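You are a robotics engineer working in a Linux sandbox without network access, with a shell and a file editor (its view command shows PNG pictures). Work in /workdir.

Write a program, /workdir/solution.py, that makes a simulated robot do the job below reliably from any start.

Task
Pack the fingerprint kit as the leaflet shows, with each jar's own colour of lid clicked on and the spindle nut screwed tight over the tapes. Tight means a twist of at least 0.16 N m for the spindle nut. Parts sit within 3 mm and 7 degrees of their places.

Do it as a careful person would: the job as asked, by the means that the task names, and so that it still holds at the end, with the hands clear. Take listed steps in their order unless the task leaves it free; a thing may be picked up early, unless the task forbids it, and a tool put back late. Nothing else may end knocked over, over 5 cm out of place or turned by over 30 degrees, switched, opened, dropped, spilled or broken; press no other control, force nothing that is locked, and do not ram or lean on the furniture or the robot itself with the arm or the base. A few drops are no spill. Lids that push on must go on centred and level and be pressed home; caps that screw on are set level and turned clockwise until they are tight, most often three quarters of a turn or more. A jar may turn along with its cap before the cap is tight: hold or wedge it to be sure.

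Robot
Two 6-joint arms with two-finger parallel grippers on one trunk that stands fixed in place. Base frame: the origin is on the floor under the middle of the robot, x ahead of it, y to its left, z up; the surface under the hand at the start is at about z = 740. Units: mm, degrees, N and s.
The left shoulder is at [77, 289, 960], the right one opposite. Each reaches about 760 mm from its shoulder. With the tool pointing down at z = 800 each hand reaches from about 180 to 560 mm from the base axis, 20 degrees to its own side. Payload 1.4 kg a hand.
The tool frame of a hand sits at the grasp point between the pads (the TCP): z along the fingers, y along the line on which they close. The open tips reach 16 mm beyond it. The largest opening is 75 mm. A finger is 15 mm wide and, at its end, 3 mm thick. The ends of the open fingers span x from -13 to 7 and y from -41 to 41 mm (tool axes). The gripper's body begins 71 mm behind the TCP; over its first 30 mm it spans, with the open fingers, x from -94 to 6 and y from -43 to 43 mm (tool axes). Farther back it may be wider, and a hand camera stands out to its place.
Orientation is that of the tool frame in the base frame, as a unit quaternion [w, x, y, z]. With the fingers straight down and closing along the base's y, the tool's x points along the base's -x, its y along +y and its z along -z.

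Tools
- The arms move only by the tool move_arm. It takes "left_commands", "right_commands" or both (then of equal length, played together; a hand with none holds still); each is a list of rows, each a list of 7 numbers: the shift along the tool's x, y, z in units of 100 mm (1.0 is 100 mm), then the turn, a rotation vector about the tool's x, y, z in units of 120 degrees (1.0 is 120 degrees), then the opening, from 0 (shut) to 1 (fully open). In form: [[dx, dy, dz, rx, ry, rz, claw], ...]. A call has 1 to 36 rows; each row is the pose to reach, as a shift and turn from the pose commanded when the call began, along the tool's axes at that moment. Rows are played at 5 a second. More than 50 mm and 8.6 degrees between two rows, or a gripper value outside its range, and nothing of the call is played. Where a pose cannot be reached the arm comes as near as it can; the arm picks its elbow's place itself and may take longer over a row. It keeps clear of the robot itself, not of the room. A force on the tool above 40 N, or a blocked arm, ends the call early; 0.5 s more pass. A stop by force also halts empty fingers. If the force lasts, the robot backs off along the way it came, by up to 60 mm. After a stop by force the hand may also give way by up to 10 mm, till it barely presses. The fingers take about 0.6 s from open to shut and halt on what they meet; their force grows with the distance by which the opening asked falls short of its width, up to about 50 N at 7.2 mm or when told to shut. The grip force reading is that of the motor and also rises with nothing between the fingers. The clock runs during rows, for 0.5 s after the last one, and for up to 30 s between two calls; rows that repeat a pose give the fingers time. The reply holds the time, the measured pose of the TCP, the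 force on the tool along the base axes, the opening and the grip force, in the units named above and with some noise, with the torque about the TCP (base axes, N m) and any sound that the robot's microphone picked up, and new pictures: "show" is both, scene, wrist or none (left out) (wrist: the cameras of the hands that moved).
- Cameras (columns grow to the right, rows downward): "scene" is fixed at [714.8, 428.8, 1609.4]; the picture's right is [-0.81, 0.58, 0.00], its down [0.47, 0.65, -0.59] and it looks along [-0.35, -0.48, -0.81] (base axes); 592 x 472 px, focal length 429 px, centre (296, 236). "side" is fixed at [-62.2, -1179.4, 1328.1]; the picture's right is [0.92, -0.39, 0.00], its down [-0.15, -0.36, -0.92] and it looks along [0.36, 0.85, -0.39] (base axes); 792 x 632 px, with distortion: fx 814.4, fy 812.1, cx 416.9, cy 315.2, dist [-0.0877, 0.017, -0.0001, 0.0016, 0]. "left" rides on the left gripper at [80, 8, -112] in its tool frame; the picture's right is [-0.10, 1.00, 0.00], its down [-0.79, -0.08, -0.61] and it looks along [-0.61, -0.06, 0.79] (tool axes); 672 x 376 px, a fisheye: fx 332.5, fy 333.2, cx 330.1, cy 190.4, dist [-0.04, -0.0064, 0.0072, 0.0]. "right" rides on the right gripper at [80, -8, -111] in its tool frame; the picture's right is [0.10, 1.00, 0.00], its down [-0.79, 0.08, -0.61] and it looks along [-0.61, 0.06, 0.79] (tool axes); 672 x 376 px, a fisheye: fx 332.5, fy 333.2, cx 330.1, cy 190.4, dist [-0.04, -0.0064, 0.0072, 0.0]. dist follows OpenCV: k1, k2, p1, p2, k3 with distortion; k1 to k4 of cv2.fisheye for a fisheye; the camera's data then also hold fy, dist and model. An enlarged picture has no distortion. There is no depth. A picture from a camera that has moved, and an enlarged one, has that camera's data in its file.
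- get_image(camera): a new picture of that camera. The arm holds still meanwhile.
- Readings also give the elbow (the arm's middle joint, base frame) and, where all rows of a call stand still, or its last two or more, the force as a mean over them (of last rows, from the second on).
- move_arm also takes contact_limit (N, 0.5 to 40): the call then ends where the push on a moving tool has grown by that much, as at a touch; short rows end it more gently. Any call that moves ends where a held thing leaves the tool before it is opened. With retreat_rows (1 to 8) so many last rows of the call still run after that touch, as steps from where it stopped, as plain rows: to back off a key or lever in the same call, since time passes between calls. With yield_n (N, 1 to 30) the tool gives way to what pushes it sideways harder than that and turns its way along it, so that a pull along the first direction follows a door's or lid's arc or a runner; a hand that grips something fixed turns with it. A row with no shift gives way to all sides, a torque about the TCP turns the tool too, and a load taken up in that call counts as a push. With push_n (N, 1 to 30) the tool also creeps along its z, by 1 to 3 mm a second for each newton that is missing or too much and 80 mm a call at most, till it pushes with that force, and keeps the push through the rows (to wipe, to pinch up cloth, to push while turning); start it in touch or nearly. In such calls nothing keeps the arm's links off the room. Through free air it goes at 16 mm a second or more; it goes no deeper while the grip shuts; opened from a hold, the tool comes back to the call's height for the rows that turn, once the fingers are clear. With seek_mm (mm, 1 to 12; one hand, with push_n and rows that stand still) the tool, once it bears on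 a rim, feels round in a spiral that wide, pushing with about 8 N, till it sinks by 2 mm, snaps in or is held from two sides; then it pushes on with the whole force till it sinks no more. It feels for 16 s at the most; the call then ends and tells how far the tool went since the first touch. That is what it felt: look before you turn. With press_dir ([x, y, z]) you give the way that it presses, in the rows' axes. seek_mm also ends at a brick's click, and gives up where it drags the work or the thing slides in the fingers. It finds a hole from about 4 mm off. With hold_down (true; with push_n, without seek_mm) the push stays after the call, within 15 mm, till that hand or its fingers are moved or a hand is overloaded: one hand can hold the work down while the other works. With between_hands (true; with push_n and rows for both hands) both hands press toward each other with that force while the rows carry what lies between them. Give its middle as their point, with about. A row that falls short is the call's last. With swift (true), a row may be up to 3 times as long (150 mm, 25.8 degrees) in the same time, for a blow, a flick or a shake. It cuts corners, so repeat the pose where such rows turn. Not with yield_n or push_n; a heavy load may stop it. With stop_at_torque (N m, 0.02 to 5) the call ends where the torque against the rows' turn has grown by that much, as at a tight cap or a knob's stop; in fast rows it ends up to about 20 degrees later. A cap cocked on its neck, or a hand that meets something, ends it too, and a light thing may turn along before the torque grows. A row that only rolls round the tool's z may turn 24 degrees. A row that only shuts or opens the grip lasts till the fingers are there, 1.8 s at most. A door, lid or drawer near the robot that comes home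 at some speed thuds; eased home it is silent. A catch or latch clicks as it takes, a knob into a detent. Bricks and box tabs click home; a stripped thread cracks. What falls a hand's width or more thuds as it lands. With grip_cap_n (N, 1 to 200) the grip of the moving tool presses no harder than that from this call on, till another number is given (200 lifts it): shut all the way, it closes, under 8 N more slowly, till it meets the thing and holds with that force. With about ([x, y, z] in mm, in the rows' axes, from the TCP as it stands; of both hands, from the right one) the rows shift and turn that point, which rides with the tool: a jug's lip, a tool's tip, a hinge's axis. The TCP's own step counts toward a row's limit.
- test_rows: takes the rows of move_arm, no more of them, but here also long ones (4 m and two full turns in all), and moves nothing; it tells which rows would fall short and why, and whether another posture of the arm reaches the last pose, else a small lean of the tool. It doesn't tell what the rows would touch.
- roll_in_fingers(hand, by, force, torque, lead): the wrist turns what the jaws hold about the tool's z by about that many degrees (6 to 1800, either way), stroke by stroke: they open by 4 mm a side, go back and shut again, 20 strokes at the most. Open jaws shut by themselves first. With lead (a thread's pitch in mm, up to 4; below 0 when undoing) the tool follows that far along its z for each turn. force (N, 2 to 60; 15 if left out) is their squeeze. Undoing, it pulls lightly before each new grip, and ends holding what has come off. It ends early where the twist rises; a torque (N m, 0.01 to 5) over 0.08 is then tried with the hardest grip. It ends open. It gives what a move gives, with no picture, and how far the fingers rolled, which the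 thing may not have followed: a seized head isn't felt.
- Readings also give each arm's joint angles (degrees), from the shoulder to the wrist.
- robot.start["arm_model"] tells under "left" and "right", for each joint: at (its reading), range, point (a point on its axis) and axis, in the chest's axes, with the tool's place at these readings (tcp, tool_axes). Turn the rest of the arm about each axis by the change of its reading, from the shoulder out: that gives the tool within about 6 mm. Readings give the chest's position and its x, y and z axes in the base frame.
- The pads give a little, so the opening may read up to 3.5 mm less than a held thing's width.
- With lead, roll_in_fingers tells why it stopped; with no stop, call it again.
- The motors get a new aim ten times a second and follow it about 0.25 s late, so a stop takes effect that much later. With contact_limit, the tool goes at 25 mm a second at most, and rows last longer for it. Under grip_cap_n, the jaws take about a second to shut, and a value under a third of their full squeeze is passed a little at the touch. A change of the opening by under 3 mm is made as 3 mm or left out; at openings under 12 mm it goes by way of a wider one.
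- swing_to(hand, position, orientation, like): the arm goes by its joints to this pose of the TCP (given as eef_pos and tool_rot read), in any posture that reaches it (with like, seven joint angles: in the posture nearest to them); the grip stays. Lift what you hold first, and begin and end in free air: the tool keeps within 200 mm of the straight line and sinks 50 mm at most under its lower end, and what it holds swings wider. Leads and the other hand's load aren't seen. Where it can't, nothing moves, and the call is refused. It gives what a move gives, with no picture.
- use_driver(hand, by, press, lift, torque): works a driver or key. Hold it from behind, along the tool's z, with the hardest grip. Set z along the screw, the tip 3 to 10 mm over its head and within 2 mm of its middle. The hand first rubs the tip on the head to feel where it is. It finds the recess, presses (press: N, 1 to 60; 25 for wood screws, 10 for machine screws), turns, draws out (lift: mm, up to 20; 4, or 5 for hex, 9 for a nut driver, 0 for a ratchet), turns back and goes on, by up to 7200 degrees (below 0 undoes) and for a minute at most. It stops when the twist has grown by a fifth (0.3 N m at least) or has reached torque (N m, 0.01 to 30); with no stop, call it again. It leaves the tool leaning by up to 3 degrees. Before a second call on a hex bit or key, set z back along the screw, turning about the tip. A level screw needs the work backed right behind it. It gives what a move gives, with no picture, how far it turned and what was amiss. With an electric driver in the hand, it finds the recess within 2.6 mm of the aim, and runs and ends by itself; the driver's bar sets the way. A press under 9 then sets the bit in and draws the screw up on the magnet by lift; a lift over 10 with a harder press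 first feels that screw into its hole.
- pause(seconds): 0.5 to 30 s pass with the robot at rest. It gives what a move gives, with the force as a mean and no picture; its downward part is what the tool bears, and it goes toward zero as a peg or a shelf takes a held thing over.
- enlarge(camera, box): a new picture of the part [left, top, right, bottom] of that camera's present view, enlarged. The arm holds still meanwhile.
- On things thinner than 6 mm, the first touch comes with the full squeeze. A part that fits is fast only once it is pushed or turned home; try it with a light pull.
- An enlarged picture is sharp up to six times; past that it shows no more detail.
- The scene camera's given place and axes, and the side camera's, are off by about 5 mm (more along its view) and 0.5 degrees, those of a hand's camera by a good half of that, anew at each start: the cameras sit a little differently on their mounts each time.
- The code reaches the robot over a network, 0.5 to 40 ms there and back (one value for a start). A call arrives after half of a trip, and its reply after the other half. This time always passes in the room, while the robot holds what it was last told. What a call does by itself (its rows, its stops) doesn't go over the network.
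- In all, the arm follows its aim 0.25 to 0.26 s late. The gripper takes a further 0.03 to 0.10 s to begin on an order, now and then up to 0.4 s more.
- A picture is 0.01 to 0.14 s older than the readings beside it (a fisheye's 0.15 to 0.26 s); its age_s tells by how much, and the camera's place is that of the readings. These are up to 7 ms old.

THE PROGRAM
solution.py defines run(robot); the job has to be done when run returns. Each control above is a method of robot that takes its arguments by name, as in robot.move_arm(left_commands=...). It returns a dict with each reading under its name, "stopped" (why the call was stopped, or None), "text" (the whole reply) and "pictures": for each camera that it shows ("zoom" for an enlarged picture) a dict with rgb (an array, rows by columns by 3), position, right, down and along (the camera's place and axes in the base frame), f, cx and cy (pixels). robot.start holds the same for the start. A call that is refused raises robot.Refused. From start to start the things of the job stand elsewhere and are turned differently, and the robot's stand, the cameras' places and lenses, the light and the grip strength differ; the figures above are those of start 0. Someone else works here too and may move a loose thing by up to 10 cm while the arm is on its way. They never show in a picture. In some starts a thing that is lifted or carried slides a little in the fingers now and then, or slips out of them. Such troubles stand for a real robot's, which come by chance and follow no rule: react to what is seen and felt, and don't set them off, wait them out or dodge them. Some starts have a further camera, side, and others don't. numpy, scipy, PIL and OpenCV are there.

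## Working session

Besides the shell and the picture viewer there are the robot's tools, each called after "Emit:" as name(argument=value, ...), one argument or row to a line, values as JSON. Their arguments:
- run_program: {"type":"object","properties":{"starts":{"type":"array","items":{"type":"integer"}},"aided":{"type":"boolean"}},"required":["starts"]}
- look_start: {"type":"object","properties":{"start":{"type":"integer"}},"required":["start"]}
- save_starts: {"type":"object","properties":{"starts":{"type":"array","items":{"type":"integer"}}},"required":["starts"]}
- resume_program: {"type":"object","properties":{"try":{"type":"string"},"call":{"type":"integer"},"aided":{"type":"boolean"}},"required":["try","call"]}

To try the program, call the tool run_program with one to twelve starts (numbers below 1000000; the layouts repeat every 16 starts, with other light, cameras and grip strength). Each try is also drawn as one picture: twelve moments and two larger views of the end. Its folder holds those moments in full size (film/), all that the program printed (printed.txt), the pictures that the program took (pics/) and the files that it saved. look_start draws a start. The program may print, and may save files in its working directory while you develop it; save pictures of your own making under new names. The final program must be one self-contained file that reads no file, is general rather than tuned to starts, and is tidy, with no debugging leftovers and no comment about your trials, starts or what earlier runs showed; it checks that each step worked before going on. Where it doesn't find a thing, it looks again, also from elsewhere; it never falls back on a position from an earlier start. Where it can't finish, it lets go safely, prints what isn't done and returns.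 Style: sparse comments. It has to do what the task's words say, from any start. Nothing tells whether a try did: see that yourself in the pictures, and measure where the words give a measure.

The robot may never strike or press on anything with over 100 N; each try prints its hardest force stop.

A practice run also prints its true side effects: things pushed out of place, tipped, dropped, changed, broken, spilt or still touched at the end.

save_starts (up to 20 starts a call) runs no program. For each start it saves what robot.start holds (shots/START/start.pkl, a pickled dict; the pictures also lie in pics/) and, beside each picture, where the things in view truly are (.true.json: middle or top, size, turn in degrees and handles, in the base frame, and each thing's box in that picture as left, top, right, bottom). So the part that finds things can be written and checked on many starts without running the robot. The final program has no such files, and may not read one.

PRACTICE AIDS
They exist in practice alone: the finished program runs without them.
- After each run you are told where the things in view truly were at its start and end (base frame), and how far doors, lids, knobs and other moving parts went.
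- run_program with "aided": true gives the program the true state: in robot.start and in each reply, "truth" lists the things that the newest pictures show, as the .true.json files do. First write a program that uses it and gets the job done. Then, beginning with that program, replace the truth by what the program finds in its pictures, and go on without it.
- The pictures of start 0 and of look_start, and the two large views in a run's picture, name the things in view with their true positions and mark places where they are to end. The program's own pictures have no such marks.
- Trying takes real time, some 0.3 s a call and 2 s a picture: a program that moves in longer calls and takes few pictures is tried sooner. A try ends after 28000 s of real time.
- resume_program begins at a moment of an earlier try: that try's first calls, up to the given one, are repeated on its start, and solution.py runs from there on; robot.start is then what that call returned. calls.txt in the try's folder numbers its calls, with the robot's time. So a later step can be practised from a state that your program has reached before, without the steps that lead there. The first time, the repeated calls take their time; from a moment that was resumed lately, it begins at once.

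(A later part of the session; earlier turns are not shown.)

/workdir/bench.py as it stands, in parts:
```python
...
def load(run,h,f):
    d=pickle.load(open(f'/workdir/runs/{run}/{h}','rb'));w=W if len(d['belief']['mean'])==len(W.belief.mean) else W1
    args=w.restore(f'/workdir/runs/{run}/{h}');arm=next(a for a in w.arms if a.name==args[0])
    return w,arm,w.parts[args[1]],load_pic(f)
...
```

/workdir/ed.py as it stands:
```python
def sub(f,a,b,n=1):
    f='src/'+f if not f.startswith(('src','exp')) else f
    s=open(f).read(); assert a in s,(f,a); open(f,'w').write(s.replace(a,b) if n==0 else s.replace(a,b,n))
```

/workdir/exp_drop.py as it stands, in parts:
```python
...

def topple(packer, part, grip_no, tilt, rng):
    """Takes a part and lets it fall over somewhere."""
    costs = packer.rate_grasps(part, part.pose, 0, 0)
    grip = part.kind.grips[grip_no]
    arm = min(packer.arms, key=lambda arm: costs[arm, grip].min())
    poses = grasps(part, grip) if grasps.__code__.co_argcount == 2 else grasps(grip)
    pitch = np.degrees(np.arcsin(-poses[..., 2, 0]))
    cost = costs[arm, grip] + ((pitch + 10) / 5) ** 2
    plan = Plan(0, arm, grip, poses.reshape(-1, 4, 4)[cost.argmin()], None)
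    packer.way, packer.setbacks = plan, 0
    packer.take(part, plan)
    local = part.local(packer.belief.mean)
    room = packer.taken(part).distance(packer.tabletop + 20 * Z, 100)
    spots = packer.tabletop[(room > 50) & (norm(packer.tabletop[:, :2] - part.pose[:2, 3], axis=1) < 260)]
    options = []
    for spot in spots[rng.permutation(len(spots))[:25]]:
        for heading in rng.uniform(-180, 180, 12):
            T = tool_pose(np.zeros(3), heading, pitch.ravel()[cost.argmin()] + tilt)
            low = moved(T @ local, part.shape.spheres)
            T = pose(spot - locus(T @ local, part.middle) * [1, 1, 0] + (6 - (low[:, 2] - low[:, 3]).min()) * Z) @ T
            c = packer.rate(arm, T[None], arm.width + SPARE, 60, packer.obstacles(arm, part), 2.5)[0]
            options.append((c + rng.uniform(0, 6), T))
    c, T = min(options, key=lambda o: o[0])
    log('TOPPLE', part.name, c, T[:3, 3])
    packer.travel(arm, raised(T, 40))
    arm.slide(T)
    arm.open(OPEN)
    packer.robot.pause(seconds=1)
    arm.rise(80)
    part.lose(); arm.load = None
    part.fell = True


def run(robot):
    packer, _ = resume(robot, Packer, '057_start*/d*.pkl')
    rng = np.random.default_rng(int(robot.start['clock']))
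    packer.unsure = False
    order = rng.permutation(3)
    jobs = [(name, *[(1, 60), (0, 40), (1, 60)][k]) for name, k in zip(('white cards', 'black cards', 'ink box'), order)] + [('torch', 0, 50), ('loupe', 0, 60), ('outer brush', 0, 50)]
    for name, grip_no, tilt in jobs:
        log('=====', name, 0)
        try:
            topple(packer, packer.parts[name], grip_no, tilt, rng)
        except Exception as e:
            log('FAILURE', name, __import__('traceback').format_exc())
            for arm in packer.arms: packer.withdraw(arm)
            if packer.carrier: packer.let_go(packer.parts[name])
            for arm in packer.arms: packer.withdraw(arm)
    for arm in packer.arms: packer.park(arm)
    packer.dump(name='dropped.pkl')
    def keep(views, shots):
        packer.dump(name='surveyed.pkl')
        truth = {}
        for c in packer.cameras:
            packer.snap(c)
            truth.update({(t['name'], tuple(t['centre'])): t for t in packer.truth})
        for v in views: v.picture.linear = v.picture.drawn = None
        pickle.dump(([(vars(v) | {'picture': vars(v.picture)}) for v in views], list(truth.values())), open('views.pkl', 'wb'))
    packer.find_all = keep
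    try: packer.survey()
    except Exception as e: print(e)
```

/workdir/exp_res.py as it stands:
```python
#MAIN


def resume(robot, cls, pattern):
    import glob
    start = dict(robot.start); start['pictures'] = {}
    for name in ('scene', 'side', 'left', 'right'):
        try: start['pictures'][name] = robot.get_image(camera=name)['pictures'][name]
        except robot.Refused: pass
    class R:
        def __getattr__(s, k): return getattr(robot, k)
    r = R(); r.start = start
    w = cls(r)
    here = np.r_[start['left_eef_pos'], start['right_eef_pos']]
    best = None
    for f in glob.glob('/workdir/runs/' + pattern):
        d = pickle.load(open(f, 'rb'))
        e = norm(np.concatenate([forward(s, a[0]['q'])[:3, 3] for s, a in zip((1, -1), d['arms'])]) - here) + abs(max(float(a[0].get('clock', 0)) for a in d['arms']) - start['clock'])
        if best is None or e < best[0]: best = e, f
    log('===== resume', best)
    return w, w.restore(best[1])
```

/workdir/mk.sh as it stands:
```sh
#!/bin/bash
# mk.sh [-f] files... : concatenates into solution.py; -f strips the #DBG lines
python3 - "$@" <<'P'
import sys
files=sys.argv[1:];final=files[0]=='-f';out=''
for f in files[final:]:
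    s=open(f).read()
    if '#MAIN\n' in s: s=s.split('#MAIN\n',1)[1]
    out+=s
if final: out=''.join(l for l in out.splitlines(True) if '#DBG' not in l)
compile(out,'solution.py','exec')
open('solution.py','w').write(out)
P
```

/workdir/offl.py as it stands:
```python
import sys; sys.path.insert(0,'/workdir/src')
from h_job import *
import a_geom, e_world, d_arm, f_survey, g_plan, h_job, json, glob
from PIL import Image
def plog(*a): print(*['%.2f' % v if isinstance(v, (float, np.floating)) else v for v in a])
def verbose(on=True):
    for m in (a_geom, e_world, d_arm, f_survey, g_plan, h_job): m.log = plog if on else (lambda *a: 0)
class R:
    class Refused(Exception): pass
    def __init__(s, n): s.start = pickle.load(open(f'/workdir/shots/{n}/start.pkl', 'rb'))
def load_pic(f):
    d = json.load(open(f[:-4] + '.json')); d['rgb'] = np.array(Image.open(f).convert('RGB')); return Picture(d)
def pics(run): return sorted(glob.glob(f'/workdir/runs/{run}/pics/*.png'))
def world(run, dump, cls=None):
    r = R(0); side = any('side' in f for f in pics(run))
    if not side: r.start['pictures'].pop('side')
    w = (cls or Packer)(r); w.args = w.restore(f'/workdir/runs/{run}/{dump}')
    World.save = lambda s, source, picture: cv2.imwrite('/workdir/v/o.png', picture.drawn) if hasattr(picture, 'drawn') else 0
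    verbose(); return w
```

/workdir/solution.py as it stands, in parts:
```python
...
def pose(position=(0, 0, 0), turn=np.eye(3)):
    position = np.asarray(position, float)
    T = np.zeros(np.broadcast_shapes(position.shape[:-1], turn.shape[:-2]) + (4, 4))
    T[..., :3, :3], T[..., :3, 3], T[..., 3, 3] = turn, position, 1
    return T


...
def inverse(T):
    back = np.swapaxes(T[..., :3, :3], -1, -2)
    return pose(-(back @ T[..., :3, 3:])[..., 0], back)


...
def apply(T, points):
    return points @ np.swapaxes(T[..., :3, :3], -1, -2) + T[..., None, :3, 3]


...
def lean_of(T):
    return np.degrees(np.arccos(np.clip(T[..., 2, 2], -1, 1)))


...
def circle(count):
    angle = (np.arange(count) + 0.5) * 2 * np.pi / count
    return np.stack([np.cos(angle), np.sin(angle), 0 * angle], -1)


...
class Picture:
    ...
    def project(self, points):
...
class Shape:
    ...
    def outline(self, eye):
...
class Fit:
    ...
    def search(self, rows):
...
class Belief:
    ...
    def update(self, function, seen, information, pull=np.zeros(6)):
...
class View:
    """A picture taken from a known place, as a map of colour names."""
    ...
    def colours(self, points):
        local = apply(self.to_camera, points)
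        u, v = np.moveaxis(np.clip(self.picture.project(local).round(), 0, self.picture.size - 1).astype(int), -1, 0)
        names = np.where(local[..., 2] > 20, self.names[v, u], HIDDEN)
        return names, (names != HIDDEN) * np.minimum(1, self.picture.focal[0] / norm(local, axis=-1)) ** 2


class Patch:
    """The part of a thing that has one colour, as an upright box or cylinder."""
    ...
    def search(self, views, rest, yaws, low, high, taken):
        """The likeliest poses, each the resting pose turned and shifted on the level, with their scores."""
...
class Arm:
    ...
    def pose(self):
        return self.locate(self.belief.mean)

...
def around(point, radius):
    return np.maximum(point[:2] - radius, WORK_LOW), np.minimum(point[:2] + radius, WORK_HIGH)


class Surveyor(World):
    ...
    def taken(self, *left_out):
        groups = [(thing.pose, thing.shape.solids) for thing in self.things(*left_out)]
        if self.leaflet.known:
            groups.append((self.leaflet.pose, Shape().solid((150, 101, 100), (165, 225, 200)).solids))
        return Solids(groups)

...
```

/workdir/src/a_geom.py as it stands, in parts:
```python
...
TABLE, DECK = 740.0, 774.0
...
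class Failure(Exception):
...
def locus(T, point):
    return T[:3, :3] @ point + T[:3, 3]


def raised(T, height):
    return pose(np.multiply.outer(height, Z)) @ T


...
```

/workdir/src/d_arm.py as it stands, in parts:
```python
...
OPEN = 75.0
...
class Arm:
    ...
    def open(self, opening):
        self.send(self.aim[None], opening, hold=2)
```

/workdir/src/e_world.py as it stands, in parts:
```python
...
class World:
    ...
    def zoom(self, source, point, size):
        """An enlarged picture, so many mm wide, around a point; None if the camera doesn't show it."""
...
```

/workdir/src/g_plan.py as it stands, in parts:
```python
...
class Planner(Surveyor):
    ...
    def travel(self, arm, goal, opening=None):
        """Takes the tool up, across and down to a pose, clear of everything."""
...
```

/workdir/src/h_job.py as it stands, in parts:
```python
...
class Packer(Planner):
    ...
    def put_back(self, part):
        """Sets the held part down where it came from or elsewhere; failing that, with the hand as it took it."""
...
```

```bash
cd /workdir && grep -A8 "FAILURE\|TOPPLE" runs/059_start193/log.txt | grep -v "^      \|shot" | cut -c1-200 | head -70; ls -la runs/059_start193/*.pkl | grep -v "/[hd][0-9]"
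```

```text
FAILURE white cards Traceback (most recent call last):
  File "solution.py", line 1928, in run
    topple(packer, packer.parts[name], grip_no, tilt, rng)
    ~~~~~~^^^^^^^^^^^^^^^^^^^^^^^^^^^^^^^^^^^^^^^^^^^^^^^^
  File "solution.py", line 1896, in topple
    packer.take(part, plan)
    ~~~~~~~~~~~^^^^^^^^^^^^
  File "solution.py", line 1535, in take
    self.reach_for(part, plan)
--
TOPPLE black cards inf [ 375.51 -237.46  792.2 ]
FAILURE black cards Traceback (most recent call last):
  File "solution.py", line 1928, in run
    topple(packer, packer.parts[name], grip_no, tilt, rng)
    ~~~~~~^^^^^^^^^^^^^^^^^^^^^^^^^^^^^^^^^^^^^^^^^^^^^^^^
  File "solution.py", line 1910, in topple
    packer.travel(arm, raised(T, 40))
    ~~~~~~~~~~~~~^^^^^^^^^^^^^^^^^^^^
  File "solution.py", line 1470, in travel
    raise Failure('the way there is blocked')
--
TOPPLE ink box inf [ 381.73 -136.22  791.87]
FAILURE ink box Traceback (most recent call last):
  File "solution.py", line 1928, in run
    topple(packer, packer.parts[name], grip_no, tilt, rng)
    ~~~~~~^^^^^^^^^^^^^^^^^^^^^^^^^^^^^^^^^^^^^^^^^^^^^^^^
  File "solution.py", line 1910, in topple
    packer.travel(arm, raised(T, 40))
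    ~~~~~~~~~~~~~^^^^^^^^^^^^^^^^^^^^
  File "solution.py", line 1470, in travel
    raise Failure('the way there is blocked')
--
TOPPLE torch 6.18 [ 345.91 -220.2   809.26]
  travel right [ 345.91 -220.2   849.26] via 0.00 0.00 849.26 800.00 1.00 [0.67 0.67 0.8 ]
===== loupe 0
  travel right [ 469.89 -151.79  829.93] via 0.00 0.00 829.93 800.00 2.16 [1. 1. 1.]
    DOUBT caddy right share [0.84] [0.84] merit 18.60 18.64 [ 1.66 -0.14  0.62  0.05 -0.17  0.21]
    DOUBT loupe right share [0.76] [0.8] merit 17.88 18.16 [ 0.48  0.07 -0.03  0.03 -0.04 -0.01]
--
TOPPLE loupe 7.41 [ 412.43 -325.36  786.45]
  travel right [ 412.43 -325.36  826.45] via 0.00 0.00 838.86 800.00 1.14 [0.45 0.8  0.8 ]
===== outer brush 0
  travel right [ 201.82 -404.6  1047.4 ] via 0.00 0.00 865.12 800.00 2.16 [1. 1. 1.]
  travel left [539.04 393.85 925.59] via 0.00 0.00 925.59 800.00 2.20 [1. 1. 1.]
--
TOPPLE outer brush 5.60 [567.11 218.03 832.69]
  travel left [567.11 218.03 872.69] via 0.00 0.00 872.69 360.00 1.18 [0.45 0.8  0.8 ]
  travel left [ 206.98  396.75 1041.12] via 0.00 0.00 912.46 800.00 1.64 [1.   0.99 1.  ]
-rw-r--r-- 1 agent agent   374851 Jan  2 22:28 runs/059_start193/dropped.pkl
-rw-r--r-- 1 agent agent    17912 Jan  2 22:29 runs/059_start193/fits.pkl
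-rw-r--r-- 1 agent agent   374851 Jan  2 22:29 runs/059_start193/surveyed.pkl
-rw-r--r-- 1 agent agent 25548900 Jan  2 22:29 runs/059_start193/views.pkl
```

```bash
cd /workdir && python3 - <<'EOF'
from ed import sub
sub('exp_drop.py', "    cost = costs[arm, grip] + ((pitch + 10) / 5) ** 2\n", "    cost = costs[arm, grip] + np.where((pitch + tilt < 56) | (pitch - tilt > -28), 0, 30)\n")
sub('exp_drop.py', "pitch.ravel()[cost.argmin()] + tilt)", "pitch.ravel()[cost.argmin()] + tilt * rng.choice([-1, 1]))")
sub('exp_drop.py', "    packer.travel(arm, raised(T, 40))\n", "    if not np.isfinite(c):\n        packer.put_back(part); return\n    packer.travel(arm, raised(T, 40))\n")
sub('exp_drop.py', "    packer.find_all = keep\n", "        raise Failure('kept')\n    packer.find_all = keep\n")
sub('exp_drop.py', "[(1, 60), (0, 40), (1, 60)]", "[(1, 58), (0, 35), (1, 58)]")
EOF
./mk.sh src/[a-h]*.py exp_res.py exp_drop.py
```

```text
(no output)
```

Emit:
resume_program(
  try="057_start191",
  call=199,
  aided=true,
)

```text
start 191: the program ran to its end; ended at 612 s after 150 calls; force stops 0; side effects: none; picture: runs/060_start191/film.png
truly, at the start (base frame, mm): kit caddy middle [385.0, -62.0, 788.0], turned -90.0 degrees; powder jar middle [355.0, 224.0, 763.0], turned -68.0 degrees; powder jar middle [220.0, 146.0, 763.0], turned 151.0 degrees; powder jar middle [659.0, 82.0, 763.0], turned 175.0 degrees; powder brush middle [437.0, 272.0, 813.0], turned -80.0 degrees; powder brush middle [455.0, 170.0, 813.0], turned -80.0 degrees; magnetic wand middle [446.0, 221.0, 797.0], turned -80.0 degrees; card pack middle [471.0, -424.0, 781.0], turned -64.0 degrees; card pack middle [491.0, -467.0, 781.0], turned -64.0 degrees; ink box middle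 [450.0, -381.0, 781.0], turned -64.0 degrees; ultraviolet torch middle [277.0, -361.0, 783.0], turned -78.0 degrees; brass loupe middle [323.0, -294.0, 762.0], turned -76.0 degrees; lifting tape roll middle [524.0, -214.0, 752.0], turned 65.0 degrees; lifting tape roll middle [242.0, -241.0, 752.0], turned -74.0 degrees; jar lid middle [554.0, 70.0, 747.0], turned 131.0 degrees; jar lid middle [229.0, 280.0, 747.0], turned -158.0 degrees
truly, at the end (base frame, mm): kit caddy middle [385.0, -62.0, 788.0], turned -90.0 degrees; powder jar middle [345.0, 64.0, 775.0], turned -37.0 degrees; powder jar middle [345.0, -1.0, 775.0], turned -179.0 degrees; powder jar middle [346.0, -67.0, 775.0], turned 147.0 degrees; powder brush middle [546.0, 452.0, 749.0], turned -66.0 degrees; powder brush middle [455.0, 170.0, 813.0], turned -80.0 degrees; magnetic wand middle [446.0, 221.0, 797.0], turned -80.0 degrees; card pack middle [405.0, -261.0, 748.0], turned 1.0 degrees; card pack middle [260.0, -433.0, 748.0], turned -55.0 degrees; ink box middle [410.0, -299.0, 768.0], turned -87.0 degrees; ultraviolet torch middle [341.0, -421.0, 754.0], turned -145.0 degrees; brass loupe middle [506.0, -291.0, 762.0], turned -111.0 degrees; lifting tape roll middle [524.0, -214.0, 752.0], turned 65.0 degrees; lifting tape roll middle [242.0, -241.0, 752.0], turned -74.0 degrees; jar lid middle [345.0, 64.0, 796.0], turned 5.0 degrees; jar lid middle [345.0, -1.0, 796.0], turned -146.0 degrees
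kept
```

Emit:
resume_program(
  try="057_start194",
  call=218,
  aided=true,
)

```text
start 194: the program ran to its end; ended at 632 s after 154 calls; force stops 0; side effects: fk torch on the floor; picture: runs/061_start194/film.png
truly, at the start (base frame, mm): kit caddy middle [481.0, -86.0, 788.0], turned -87.0 degrees; powder jar middle [310.0, -34.0, 763.0], turned -91.0 degrees; powder jar middle [380.0, 157.0, 763.0], turned 69.0 degrees; powder jar middle [332.0, 50.0, 763.0], turned -22.0 degrees; powder brush middle [573.0, 254.0, 813.0], turned -109.0 degrees; powder brush middle [538.0, 156.0, 813.0], turned -109.0 degrees; magnetic wand middle [556.0, 205.0, 797.0], turned -109.0 degrees; card pack middle [551.0, -418.0, 781.0], turned -88.0 degrees; card pack middle [553.0, -466.0, 781.0], turned -88.0 degrees; ink box middle [550.0, -370.0, 781.0], turned -88.0 degrees; ultraviolet torch middle [547.0, -546.0, 783.0], turned -129.0 degrees; brass loupe middle [322.0, -279.0, 762.0], turned -85.0 degrees; lifting tape roll middle [661.0, -351.0, 752.0], turned 177.0 degrees; lifting tape roll middle [452.0, -401.0, 752.0], turned 12.0 degrees; jar lid middle [629.0, 52.0, 747.0], turned -69.0 degrees; jar lid middle [295.0, 241.0, 747.0], turned -149.0 degrees
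truly, at the end (base frame, mm): kit caddy middle [481.0, -86.0, 788.0], turned -87.0 degrees; powder jar middle [436.0, 36.0, 775.0], turned -11.0 degrees; powder jar middle [438.0, -29.0, 775.0], turned -47.0 degrees; powder jar middle [443.0, -93.0, 775.0], turned -17.0 degrees; powder brush middle [573.0, 254.0, 813.0], turned -109.0 degrees; powder brush middle [436.0, 307.0, 749.0], turned -10.0 degrees; magnetic wand middle [556.0, 205.0, 797.0], turned -109.0 degrees; card pack middle [378.0, -437.0, 748.0], turned -66.0 degrees; card pack middle [396.0, -380.0, 748.0], turned -44.0 degrees; ink box middle [353.0, -344.0, 759.0], turned -47.0 degrees; ultraviolet torch middle [471.0, -1055.0, 14.0], turned 113.0 degrees; brass loupe middle [365.0, -409.0, 775.0], turned -82.0 degrees; lifting tape roll middle [661.0, -351.0, 752.0], turned 177.0 degrees; lifting tape roll middle [453.0, -401.0, 752.0], turned 12.0 degrees; jar lid middle [436.0, 36.0, 796.0], turned -77.0 degrees; jar lid middle [438.0, -29.0, 796.0], turned -151.0 degrees
kept
```

```bash
cd /workdir && python3 - <<'EOF'
from ed import sub
sub('exp_drop.py', "    options = []\n", "    spots = np.array([p for p in spots if all(norm(p - q) > 120 for q in USED)])\n    options = []\n")
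sub('exp_drop.py', "    packer.travel(arm, raised(T, 40))\n", "    USED.append(locus(T @ local, part.middle) * [1, 1, 0] + TABLE * Z)\n    packer.travel(arm, raised(T, 40))\n")
sub('exp_drop.py', "def topple(", "USED = []\n\n\ndef topple(")
sub('exp_drop.py', "< 260)]", "< 420)]")
sub('exp_drop.py', "[(1, 58), (0, 35), (1, 58)]", "[(1, 72), (0, 35), (1, 72)]")
sub('exp_drop.py', "(pitch + tilt < 56)", "(pitch + tilt < 58)")
sub('exp_drop.py', "(6 - (low", "(3 - (low")
sub('exp_drop.py', "    arm.open(OPEN)\n", "    arm.open(arm.width + 5); packer.robot.pause(seconds=1)\n    arm.open(arm.width + 30)\n")
EOF
./mk.sh src/[a-h]*.py exp_res.py exp_drop.py; python3 - <<'EOF'
import cv2,glob,numpy as np
ims=[]
for r in ('059_start193','060_start191','061_start194'):
    fs=sorted((int(f.split('/')[-1].split('_')[0]),f) for f in glob.glob('/workdir/runs/%s/pics/*zoom.png'%r))
    row=[cv2.resize(cv2.imread(f),(400,320)) for n,f in fs[-4:]]
    ims.append(np.hstack(row))
cv2.imwrite('/workdir/v/m.png',np.vstack(ims))
EOF
```

```text
(no output)
```

View /workdir/v/m.png

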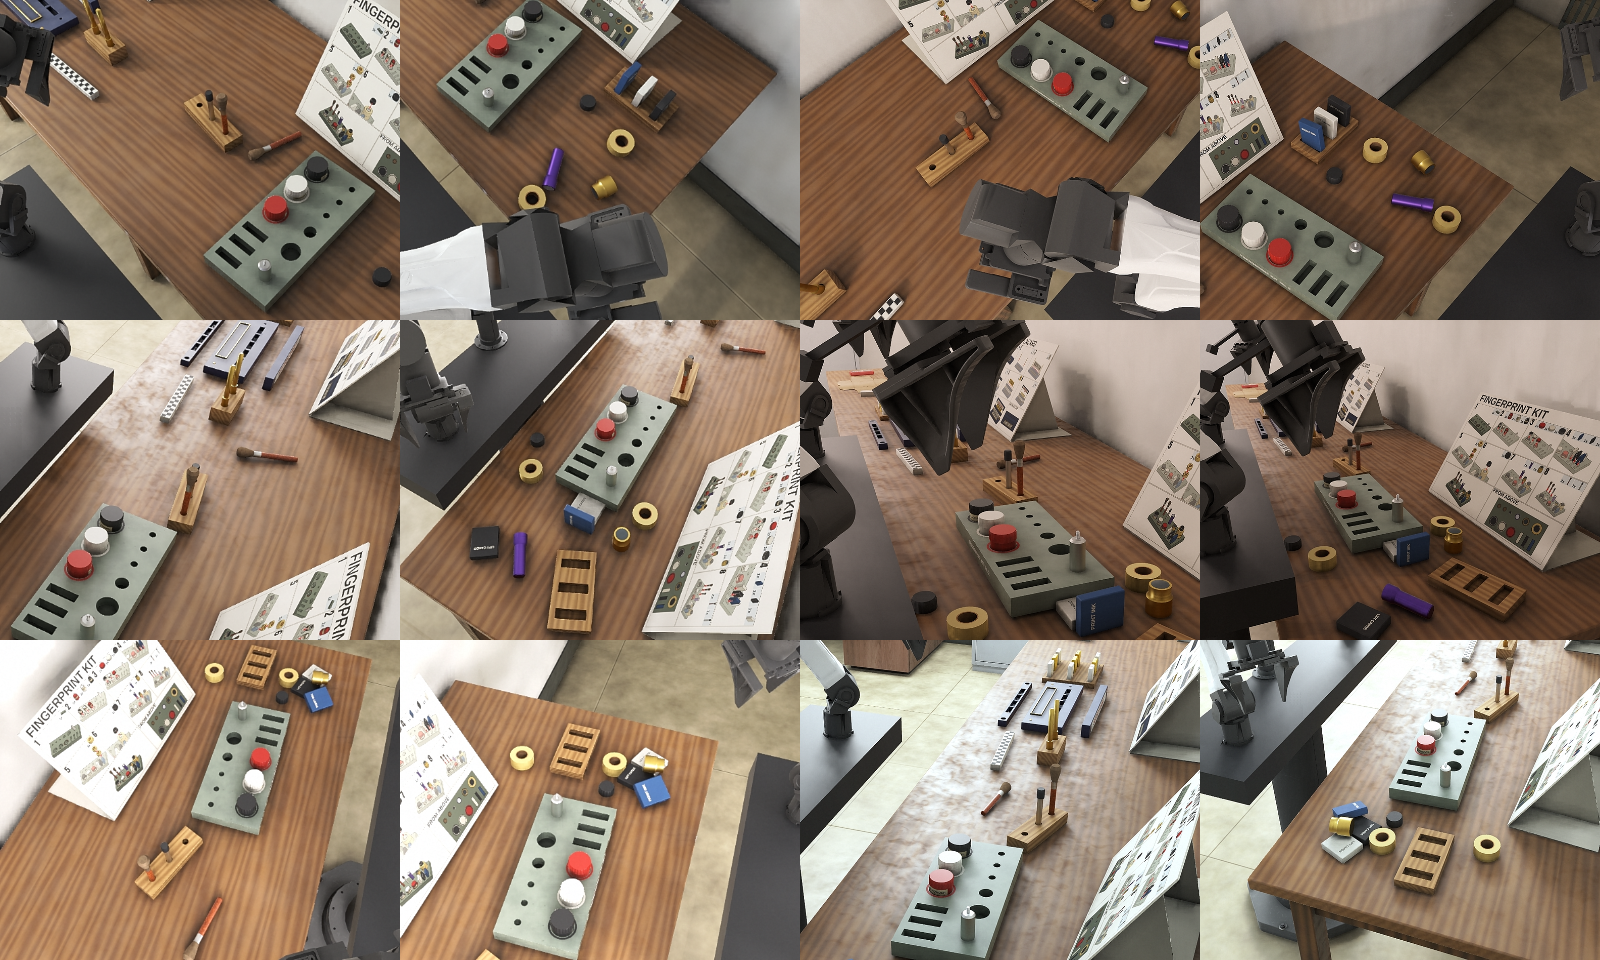

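Emit:
resume_program(
  try="057_start197",
  call=246,
  aided=true,
)

```text
start 197: the program ran to its end; ended at 734 s after 165 calls; force stops 0; side effects: none; picture: runs/062_start197/film.png
truly, at the start (base frame, mm): kit caddy middle [553.0, 1.0, 788.0], turned 90.0 degrees; powder jar middle [371.0, 307.0, 763.0], turned -6.0 degrees; powder jar middle [336.0, 464.0, 763.0], turned 40.0 degrees; powder jar middle [699.0, 342.0, 763.0], turned 39.0 degrees; powder brush middle [507.0, 330.0, 813.0], turned -121.0 degrees; powder brush middle [453.0, 242.0, 813.0], turned -121.0 degrees; magnetic wand middle [480.0, 286.0, 797.0], turned -121.0 degrees; card pack middle [523.0, -340.0, 781.0], turned -83.0 degrees; card pack middle [529.0, -387.0, 781.0], turned -83.0 degrees; ink box middle [517.0, -292.0, 781.0], turned -83.0 degrees; ultraviolet torch middle [598.0, -213.0, 783.0], turned 41.0 degrees; brass loupe middle [388.0, -370.0, 762.0], turned -27.0 degrees; lifting tape roll middle [351.0, -44.0, 752.0], turned -6.0 degrees; lifting tape roll middle [417.0, -258.0, 752.0], turned 94.0 degrees; jar lid middle [610.0, 356.0, 747.0], turned -153.0 degrees; jar lid middle [308.0, 236.0, 747.0], turned 135.0 degrees
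truly, at the end (base frame, mm): kit caddy middle [553.0, 1.0, 788.0], turned 90.0 degrees; powder jar middle [593.0, -124.0, 775.0], turned -42.0 degrees; powder jar middle [593.0, -58.0, 775.0], turned -22.0 degrees; powder jar middle [594.0, 6.0, 775.0], turned 11.0 degrees; powder brush middle [507.0, 330.0, 813.0], turned -121.0 degrees; powder brush middle [307.0, 335.0, 749.0], turned 4.0 degrees; magnetic wand middle [480.0, 286.0, 797.0], turned -121.0 degrees; card pack middle [314.0, -293.0, 748.0], turned 67.0 degrees; card pack middle [346.0, -182.0, 768.0], turned -78.0 degrees; ink box middle [345.0, -421.0, 768.0], turned -84.0 degrees; ultraviolet torch middle [330.0, 124.0, 754.0], turned -103.0 degrees; brass loupe middle [624.0, -271.0, 759.0], turned -116.0 degrees; lifting tape roll middle [351.0, -44.0, 752.0], turned -6.0 degrees; lifting tape roll middle [417.0, -258.0, 752.0], turned 94.0 degrees; jar lid middle [593.0, -124.0, 796.0], turned -166.0 degrees; jar lid middle [593.0, -58.0, 796.0], turned 87.0 degrees
kept
```

Emit:
resume_program(
  try="057_start199",
  call=206,
  aided=true,
)

```text
start 199: the program ran to its end; ended at 635 s after 167 calls; force stops 0; side effects: none; picture: runs/063_start199/film.png
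truly, at the start (base frame, mm): kit caddy middle [375.0, -84.0, 788.0], turned 97.0 degrees; powder jar middle [631.0, 214.0, 763.0], turned 151.0 degrees; powder jar middle [571.0, 30.0, 763.0], turned 86.0 degrees; powder jar middle [357.0, 137.0, 763.0], turned 109.0 degrees; powder brush middle [446.0, 255.0, 813.0], turned -87.0 degrees; powder brush middle [452.0, 151.0, 813.0], turned -87.0 degrees; magnetic wand middle [449.0, 203.0, 797.0], turned -87.0 degrees; card pack middle [487.0, -380.0, 781.0], turned -110.0 degrees; card pack middle [471.0, -425.0, 781.0], turned -110.0 degrees; ink box middle [503.0, -334.0, 781.0], turned -110.0 degrees; ultraviolet torch middle [608.0, -523.0, 783.0], turned 38.0 degrees; brass loupe middle [430.0, -515.0, 762.0], turned 173.0 degrees; lifting tape roll middle [353.0, -359.0, 752.0], turned -94.0 degrees; lifting tape roll middle [255.0, -321.0, 752.0], turned 133.0 degrees; jar lid middle [252.0, 152.0, 747.0], turned -136.0 degrees; jar lid middle [312.0, 370.0, 747.0], turned 52.0 degrees
truly, at the end (base frame, mm): kit caddy middle [375.0, -84.0, 788.0], turned 97.0 degrees; powder jar middle [430.0, -204.0, 775.0], turned 121.0 degrees; powder jar middle [422.0, -139.0, 775.0], turned 63.0 degrees; powder jar middle [415.0, -76.0, 775.0], turned -4.0 degrees; powder brush middle [513.0, -84.0, 749.0], turned -127.0 degrees; powder brush middle [452.0, 151.0, 813.0], turned -87.0 degrees; magnetic wand middle [450.0, 203.0, 797.0], turned -87.0 degrees; card pack middle [331.0, -448.0, 748.0], turned -108.0 degrees; card pack middle [566.0, -210.0, 748.0], turned -172.0 degrees; ink box middle [255.0, -173.0, 768.0], turned -46.0 degrees; ultraviolet torch middle [255.0, -415.0, 754.0], turned 102.0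 degrees; brass loupe middle [562.0, -416.0, 759.0], turned 71.0 degrees; lifting tape roll middle [353.0, -359.0, 752.0], turned -94.0 degrees; lifting tape roll middle [255.0, -321.0, 752.0], turned 133.0 degrees; jar lid middle [430.0, -204.0, 796.0], turned -99.0 degrees; jar lid middle [422.0, -139.0, 796.0], turned -31.0 degrees
kept
```

Emit:
resume_program(
  try="057_start192",
  call=184,
  aided=true,
)

```text
start 192: the program ran to its end; ended at 609 s after 167 calls; force stops 0; side effects: none; picture: runs/064_start192/film.png
truly, at the start (base frame, mm): kit caddy middle [383.0, -36.0, 788.0], turned 5.0 degrees; powder jar middle [244.0, 143.0, 763.0], turned -52.0 degrees; powder jar middle [378.0, 354.0, 763.0], turned -165.0 degrees; powder jar middle [554.0, 276.0, 763.0], turned 99.0 degrees; powder brush middle [454.0, 245.0, 813.0], turned -94.0 degrees; powder brush middle [447.0, 141.0, 813.0], turned -94.0 degrees; magnetic wand middle [451.0, 193.0, 797.0], turned -94.0 degrees; card pack middle [407.0, -379.0, 781.0], turned -120.0 degrees; card pack middle [383.0, -421.0, 781.0], turned -120.0 degrees; ink box middle [431.0, -337.0, 781.0], turned -120.0 degrees; ultraviolet torch middle [553.0, -347.0, 783.0], turned 137.0 degrees; brass loupe middle [547.0, -223.0, 762.0], turned -136.0 degrees; lifting tape roll middle [271.0, -316.0, 752.0], turned 0.0 degrees; lifting tape roll middle [232.0, -424.0, 752.0], turned -110.0 degrees; jar lid middle [370.0, 265.0, 747.0], turned 87.0 degrees; jar lid middle [360.0, 162.0, 747.0], turned -32.0 degrees
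truly, at the end (base frame, mm): kit caddy middle [383.0, -36.0, 788.0], turned 5.0 degrees; powder jar middle [263.0, -88.0, 775.0], turned -125.0 degrees; powder jar middle [327.0, -82.0, 775.0], turned -149.0 degrees; powder jar middle [391.0, -75.0, 775.0], turned 63.0 degrees; powder brush middle [217.0, 353.0, 749.0], turned -150.0 degrees; powder brush middle [447.0, 141.0, 813.0], turned -94.0 degrees; magnetic wand middle [451.0, 193.0, 797.0], turned -94.0 degrees; card pack middle [418.0, -184.0, 768.0], turned -70.0 degrees; card pack middle [479.0, -445.0, 748.0], turned 162.0 degrees; ink box middle [432.0, -336.0, 781.0], turned -120.0 degrees; ultraviolet torch middle [215.0, -241.0, 754.0], turned -92.0 degrees; brass loupe middle [512.0, -285.0, 759.0], turned 48.0 degrees; lifting tape roll middle [271.0, -316.0, 752.0], turned 0.0 degrees; lifting tape roll middle [232.0, -424.0, 752.0], turned -110.0 degrees; jar lid middle [263.0, -88.0, 796.0], turned -21.0 degrees; jar lid middle [327.0, -82.0, 796.0], turned -45.0 degrees
kept
```

```bash
cd /workdir; ./mk.sh -f old/src_058/[a-h]*.py; cmp solution.py old/final_058.py; cat > t63.py <<'EOF'
from offl import *
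import os
SCENES=['059_start193','060_start191','061_start194','062_start197','063_start199','064_start192']
NAMES={'white cards':'card pack','black cards':'card pack','ink box':'ink box','torch':'ultraviolet torch','loupe':'brass loupe','outer brush':'powder brush'}
def scene(run):
    w=world(run,'surveyed.pkl');verbose(False)
    vs,truth=pickle.load(open(f'/workdir/runs/{run}/views.pkl','rb'));views=[]
    for d in vs:
        v=View.__new__(View);vars(v).update(d);p=Picture.__new__(Picture);vars(p).update(d['picture'])
        p.linear=cv2.GaussianBlur((p.rgb.astype(np.float32)/100)**1.8,(0,0),0.7);v.picture=p;views.append(v)
    return w,views,truth
def mark(views,part,T,name='v/m.png',count=8):
    ims=[]
    c=locus(T,part.middle)
    for v in sorted(views,key=lambda v:-v.colours(c[None])[1][0]*(1+v.picture.focal[0]/norm(v.eye-c)))[:count]:
        rows=part.shape.outline(apply(inverse(T),v.eye[None])[0]);px=v.picture.project(apply(v.to_camera@T,rows[:,0]));m=px.mean(0);h=max(np.ptp(px,axis=0))*0.8;s=100/h
        im=cv2.warpAffine((255*(v.picture.rgb[:,:,::-1]/255)**0.7).astype(np.uint8),np.array([[s,0,100-s*m[0]],[0,s,100-s*m[1]]]),(200,200),flags=cv2.INTER_CUBIC)
        for u in (px-m)*s+100: cv2.circle(im,(int(u[0]),int(u[1])),0,(0,255,0),-1)
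        u=(v.picture.project(apply(v.to_camera@T,2*part.middle[None]))[0]-m)*s+100;cv2.circle(im,(int(u[0]),int(u[1])),3,(0,0,255),-1)
        ims.append(im)
    return np.hstack(ims)
if __name__=='__main__':
  for run in SCENES:
    w,views,truth=scene(run)
    for name,tn in NAMES.items():
        part=w.parts[name]
        if part.known: continue
        print(run,name,'last',part.last,[(t['centre'],t['tilt'],t['yaw']) for t in truth if t['name']==tn and norm(np.array(t['centre'][:2])-part.last[:2])<150])
        patch=Patch(part.patch.colour,(8,28),0,66,False) if not part.is_round else part.patch
        for rest in [pose(),*part.kind.rests]:
            t=time.time()
            r=patch.search(views,raised(rest,TABLE),range(0,180,15),*around(part.last,200),w.taken())
            print('    ',round(float(lean_of(rest))),round(rest[2,3]),[(round(float(s),2),locus(T,part.middle).round().tolist()) for s,T in r[:2]],round(time.time()-t,1))
EOF
python3 t63.py
```

```text
059_start193 black cards last [ 634.18 -289.36  756.42] [([634.0, -242.0, 781.0], 0, -86.0), ([637.0, -290.0, 781.0], 0, -87.0)]
     0 0 [(0.63, [635.0, -291.0, 773.0]), (0.41, [651.0, -298.0, 773.0])] 0.6
     90 8 [(0.38, [553.0, -163.0, 748.0]), (0.27, [584.0, -452.0, 748.0])] 0.6
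     90 28 [(0.54, [635.0, -291.0, 768.0]), (0.38, [528.0, -163.0, 768.0])] 0.6
059_start193 ink box last [ 627.7  -195.64  752.4 ] [([633.0, -195.0, 786.0], 11, -87.0)]
     0 0 [(0.55, [635.0, -197.0, 773.0]), (0.17, [680.0, -237.0, 773.0])] 0.6
     90 8 [(0.15, [640.0, -188.0, 748.0]), (0.15, [663.0, -232.0, 748.0])] 0.7
     90 28 [(0.5, [633.0, -197.0, 768.0]), (0.23, [659.0, -218.0, 768.0])] 0.7
059_start193 torch last [ 398.01 -195.45  835.33] [([369.0, -222.0, 754.0], 88, 113.0)]
     0 0 [(0.33, [340.0, -235.0, 783.0]), (0.32, [393.0, -207.0, 783.0])] 0.6
     88 12 [(0.84, [368.0, -222.0, 753.0]), (0.8, [371.0, -221.0, 753.0])] 0.6
059_start193 loupe last [ 445.26 -335.13  842.61] [([413.0, -320.0, 759.0], 90, 75.0)]
     0 0 [(0.65, [416.0, -320.0, 762.0]), (0.1, [266.0, -264.0, 762.0])] 0.6
     90 19 [(0.71, [411.0, -319.0, 759.0]), (0.13, [279.0, -258.0, 759.0])] 0.6
059_start193 outer brush last [661.29 199.27 830.33] [([606.0, 212.0, 749.0], 87, -45.0)]
     0 0 [(0.75, [536.0, 302.0, 807.0]), (0.17, [583.0, 221.0, 807.0])] 0.6
     87 6 [(0.76, [611.0, 211.0, 749.0]), (0.65, [662.0, 200.0, 749.0])] 0.6
060_start191 white cards last [ 457.77 -302.22  846.61] [([405.0, -261.0, 748.0], 90, 1.0)]
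     0 0 [(0.58, [622.0, -218.0, 773.0]), (0.49, [629.0, -407.0, 773.0])] 0.6
     90 8 [(0.42, [409.0, -262.0, 748.0]), (0.07, [251.0, -449.0, 748.0])] 0.6
     90 28 [(0.48, [617.0, -225.0, 768.0]), (0.45, [629.0, -407.0, 768.0])] 0.7
060_start191 black cards last [ 239.66 -404.46  829.92] [([260.0, -433.0, 748.0], 90, -55.0)]
     0 0 [(0.41, [270.0, -446.0, 773.0]), (0.3, [392.0, -602.0, 773.0])] 0.6
     90 8 [(0.76, [259.0, -441.0, 748.0]), (0.27, [408.0, -621.0, 748.0])] 0.6
     90 28 [(0.43, [256.0, -427.0, 768.0]), (0.33, [389.0, -618.0, 768.0])] 0.6
060_start191 ink box last [ 456.16 -302.64  846.42] [([410.0, -299.0, 768.0], 90, -87.0)]
     0 0 [(0.72, [412.0, -307.0, 773.0]), (0.05, [613.0, -391.0, 773.0])] 0.6
     90 8 [(0.4, [408.0, -293.0, 748.0]), (0.3, [433.0, -265.0, 748.0])] 0.7
     90 28 [(0.82, [410.0, -302.0, 768.0]), (0.39, [436.0, -286.0, 768.0])] 0.7
060_start191 torch last [ 357.33 -446.48  835.7 ] [([341.0, -421.0, 754.0], 88, -145.0)]
     0 0 [(0.37, [360.0, -451.0, 783.0]), (0.31, [321.0, -402.0, 783.0])] 0.5
     88 12 [(0.83, [340.0, -421.0, 753.0]), (0.64, [331.0, -406.0, 753.0])] 0.6
060_start191 loupe last [ 535.52 -311.54  843.88] [([506.0, -291.0, 762.0], 0, -111.0)]
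     0 0 [(0.55, [507.0, -293.0, 762.0]), (0.3, [511.0, -220.0, 762.0])] 0.6
     90 19 [(0.55, [502.0, -292.0, 759.0]), (0.34, [496.0, -315.0, 759.0])] 0.7
060_start191 outer brush last [598.27 468.17 828.78] [([546.0, 452.0, 749.0], 87, -66.0)]
     0 0 [(0.07, [547.0, 388.0, 807.0]), (0.07, [550.0, 407.0, 807.0])] 0.7
     87 6 [(0.6, [590.0, 466.0, 749.0]), (0.52, [603.0, 471.0, 749.0])] 0.7
061_start194 white cards last [ 361.58 -384.79  833.1 ] [([378.0, -437.0, 748.0], 90, -66.0), ([396.0, -380.0, 748.0], 90, -44.0)]
     0 0 [(0.27, [378.0, -445.0, 773.0]), (0.15, [501.0, -589.0, 773.0])] 0.6
     90 8 [(0.36, [378.0, -445.0, 748.0]), (0.11, [198.0, -491.0, 748.0])] 0.6
     90 28 [(0.36, [378.0, -445.0, 768.0]), (0.17, [480.0, -589.0, 768.0])] 0.6
061_start194 black cards last [ 354.91 -360.44  835.91] [([378.0, -437.0, 748.0], 90, -66.0), ([396.0, -380.0, 748.0], 90, -44.0)]
     0 0 [(0.41, [403.0, -378.0, 773.0]), (0.27, [452.0, -336.0, 773.0])] 0.6
     90 8 [(0.46, [396.0, -381.0, 748.0]), (0.31, [438.0, -339.0, 748.0])] 0.6
     90 28 [(0.39, [399.0, -374.0, 768.0]), (0.34, [448.0, -332.0, 768.0])] 0.6
061_start194 ink box last [ 355.3  -341.35  827.95] [([353.0, -344.0, 759.0], 90, -47.0)]
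     0 0 [(0.51, [354.0, -338.0, 773.0]), (-0.01, [375.0, -142.0, 773.0])] 0.6
     90 8 [(0.62, [359.0, -348.0, 748.0]), (0.22, [364.0, -376.0, 748.0])] 0.6
     90 28 [(0.51, [345.0, -352.0, 768.0]), (-0.01, [287.0, -124.0, 768.0])] 0.6
061_start194 torch last [ 308.53 -456.09  833.84] []
     0 0 [(0.01, [263.0, -563.0, 783.0]), (-0.01, [362.0, -366.0, 783.0])] 0.6
     88 12 [(-0.01, [267.0, -568.0, 753.0]), (-0.02, [502.0, -258.0, 753.0])] 0.6
061_start194 loupe last [ 393.02 -416.91  844.51] [([365.0, -409.0, 775.0], 90, -82.0)]
     0 0 [(0.5, [369.0, -406.0, 762.0]), (0.15, [472.0, -427.0, 762.0])] 0.6
     90 19 [(0.44, [362.0, -407.0, 759.0]), (0.22, [458.0, -416.0, 759.0])] 0.6
061_start194 outer brush last [423.23 249.58 831.75] [([573.0, 254.0, 813.0], 0, -109.0), ([436.0, 307.0, 749.0], 87, -10.0)]
     0 0 [(0.67, [570.0, 257.0, 807.0]), (0.14, [564.0, 286.0, 807.0])] 0.7
     87 6 [(0.58, [431.0, 304.0, 749.0]), (0.55, [430.0, 291.0, 749.0])] 0.6
062_start197 white cards last [ 303.39 -317.89  826.65] [([314.0, -293.0, 748.0], 90, 67.0), ([346.0, -182.0, 768.0], 90, -78.0)]
     0 0 [(0.52, [315.0, -285.0, 773.0]), (0.3, [478.0, -506.0, 773.0])] 0.6
     90 8 [(0.88, [315.0, -289.0, 748.0]), (0.23, [175.0, -469.0, 748.0])] 0.6
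     90 28 [(0.56, [317.0, -289.0, 768.0]), (0.25, [464.0, -511.0, 768.0])] 0.6
062_start197 black cards last [ 306.95 -186.76  846.29] [([314.0, -293.0, 748.0], 90, 67.0), ([346.0, -182.0, 768.0], 90, -78.0)]
     0 0 [(0.8, [347.0, -179.0, 773.0]), (0.26, [193.0, -111.0, 773.0])] 0.7
     90 8 [(0.48, [340.0, -165.0, 748.0]), (0.3, [326.0, -167.0, 748.0])] 0.7
     90 28 [(0.87, [347.0, -179.0, 768.0]), (0.24, [198.0, -107.0, 768.0])] 0.7
062_start197 ink box last [ 307.11 -422.97  846.48] [([345.0, -421.0, 768.0], 90, -84.0)]
     0 0 [(0.76, [345.0, -419.0, 773.0]), (-0.01, [373.0, -202.0, 773.0])] 0.6
     90 8 [(0.4, [352.0, -415.0, 748.0]), (0.29, [368.0, -417.0, 748.0])] 0.6
     90 28 [(0.85, [347.0, -417.0, 768.0]), (0.4, [368.0, -419.0, 768.0])] 0.6
062_start197 torch last [371.83 113.98 831.98] [([330.0, 124.0, 754.0], 88, -103.0)]
     0 0 [(0.36, [305.0, 130.0, 783.0]), (0.32, [322.0, 128.0, 783.0])] 0.6
     88 12 [(0.87, [330.0, 127.0, 753.0]), (0.66, [316.0, 132.0, 753.0])] 0.6
062_start197 loupe last [ 659.15 -276.33  840.46] [([624.0, -271.0, 759.0], 90, -116.0)]
     0 0 [(0.63, [630.0, -270.0, 762.0]), (0.04, [481.0, -286.0, 762.0])] 0.6
     90 19 [(0.67, [627.0, -270.0, 759.0]), (0.47, [618.0, -275.0, 759.0])] 0.6
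062_start197 outer brush last [315.19 278.77 826.7 ] [([307.0, 335.0, 749.0], 87, 4.0)]
     0 0 [(0.71, [510.0, 333.0, 807.0]), (0.16, [500.0, 301.0, 807.0])] 0.6
     87 6 [(0.64, [311.0, 319.0, 749.0]), (0.59, [310.0, 340.0, 749.0])] 0.7
063_start199 white cards last [ 380.59 -420.17  847.63] [([331.0, -448.0, 748.0], 90, -108.0)]
     0 0 [(0.54, [323.0, -450.0, 773.0]), (0.22, [575.0, -569.0, 773.0])] 0.6
     90 8 [(0.8, [332.0, -447.0, 748.0]), (0.14, [482.0, -597.0, 748.0])] 0.6
     90 28 [(0.55, [330.0, -452.0, 768.0]), (0.29, [589.0, -606.0, 768.0])] 0.6
063_start199 black cards last [ 597.04 -206.69  824.77] [([566.0, -210.0, 748.0], 90, -172.0)]
     0 0 [(0.52, [553.0, -218.0, 773.0]), (0.27, [574.0, -190.0, 773.0])] 0.6
     90 8 [(0.68, [570.0, -206.0, 748.0]), (0.26, [446.0, -208.0, 748.0])] 0.7
     90 28 [(0.59, [546.0, -220.0, 768.0]), (0.24, [563.0, -180.0, 768.0])] 0.6
063_start199 ink box last [ 227.98 -200.89  847.52] [([255.0, -173.0, 768.0], 90, -46.0)]
     0 0 [(0.77, [259.0, -172.0, 773.0]), (0.58, [249.0, -189.0, 773.0])] 0.6
     90 8 [(0.41, [259.0, -182.0, 748.0]), (0.28, [249.0, -217.0, 748.0])] 0.6
     90 28 [(0.82, [252.0, -175.0, 768.0]), (0.6, [245.0, -189.0, 768.0])] 0.6
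063_start199 torch last [ 217.61 -427.38  833.26] [([255.0, -415.0, 754.0], 88, 102.0)]
     0 0 [(0.35, [282.0, -408.0, 783.0]), (0.29, [227.0, -424.0, 783.0])] 0.5
     88 12 [(0.82, [256.0, -415.0, 753.0]), (0.73, [268.0, -412.0, 753.0])] 0.5
063_start199 loupe last [ 597.82 -429.25  840.16] [([562.0, -416.0, 759.0], 90, 71.0)]
     0 0 [(0.66, [566.0, -416.0, 762.0]), (-0.01, [448.0, -253.0, 762.0])] 0.6
     90 19 [(0.66, [571.0, -419.0, 759.0]), (0.45, [557.0, -416.0, 759.0])] 0.6
063_start199 outer brush last [ 560.01 -120.9   828.11] [([513.0, -84.0, 749.0], 87, -127.0)]
     0 0 [(0.14, [536.0, -145.0, 807.0]), (0.14, [497.0, -90.0, 807.0])] 0.6
     87 6 [(0.77, [516.0, -87.0, 749.0]), (0.74, [528.0, -96.0, 749.0])] 0.7
064_start192 white cards last [ 456.92 -168.69  847.41] [([418.0, -184.0, 768.0], 90, -70.0)]
     0 0 [(0.54, [619.0, -222.0, 773.0]), (0.48, [411.0, -180.0, 773.0])] 0.6
     90 8 [(0.24, [420.0, -184.0, 748.0]), (0.14, [446.0, -166.0, 748.0])] 0.6
     90 28 [(0.45, [416.0, -180.0, 768.0]), (0.36, [616.0, -219.0, 768.0])] 0.6
064_start192 black cards last [ 507.46 -456.09  825.75] [([479.0, -445.0, 748.0], 90, 162.0)]
     0 0 [(0.49, [450.0, -447.0, 773.0]), (0.34, [370.0, -587.0, 773.0])] 0.6
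     90 8 [(0.77, [478.0, -443.0, 748.0]), (0.26, [396.0, -592.0, 748.0])] 0.5
     90 28 [(0.48, [459.0, -450.0, 768.0]), (0.31, [377.0, -585.0, 768.0])] 0.5
064_start192 torch last [ 189.69 -238.39  830.45] [([215.0, -241.0, 754.0], 88, -92.0)]
     0 0 [(0.32, [244.0, -243.0, 783.0]), (0.18, [184.0, -244.0, 783.0])] 0.5
     88 12 [(0.83, [217.0, -239.0, 753.0]), (0.73, [226.0, -239.0, 753.0])] 0.6
064_start192 loupe last [ 530.57 -315.87  840.29] [([512.0, -285.0, 759.0], 90, 48.0)]
     0 0 [(0.65, [517.0, -289.0, 762.0]), (0.05, [356.0, -421.0, 762.0])] 0.6
     90 19 [(0.68, [513.0, -287.0, 759.0]), (0.04, [361.0, -430.0, 759.0])] 0.6
064_start192 outer brush last [194.96 405.6  827.38] [([217.0, 353.0, 749.0], 87, -150.0)]
     0 0 [(0.07, [214.0, 341.0, 807.0]), (0.06, [191.0, 397.0, 807.0])] 0.6
     87 6 [(0.4, [199.0, 397.0, 749.0]), (0.37, [205.0, 383.0, 749.0])] 0.6
```

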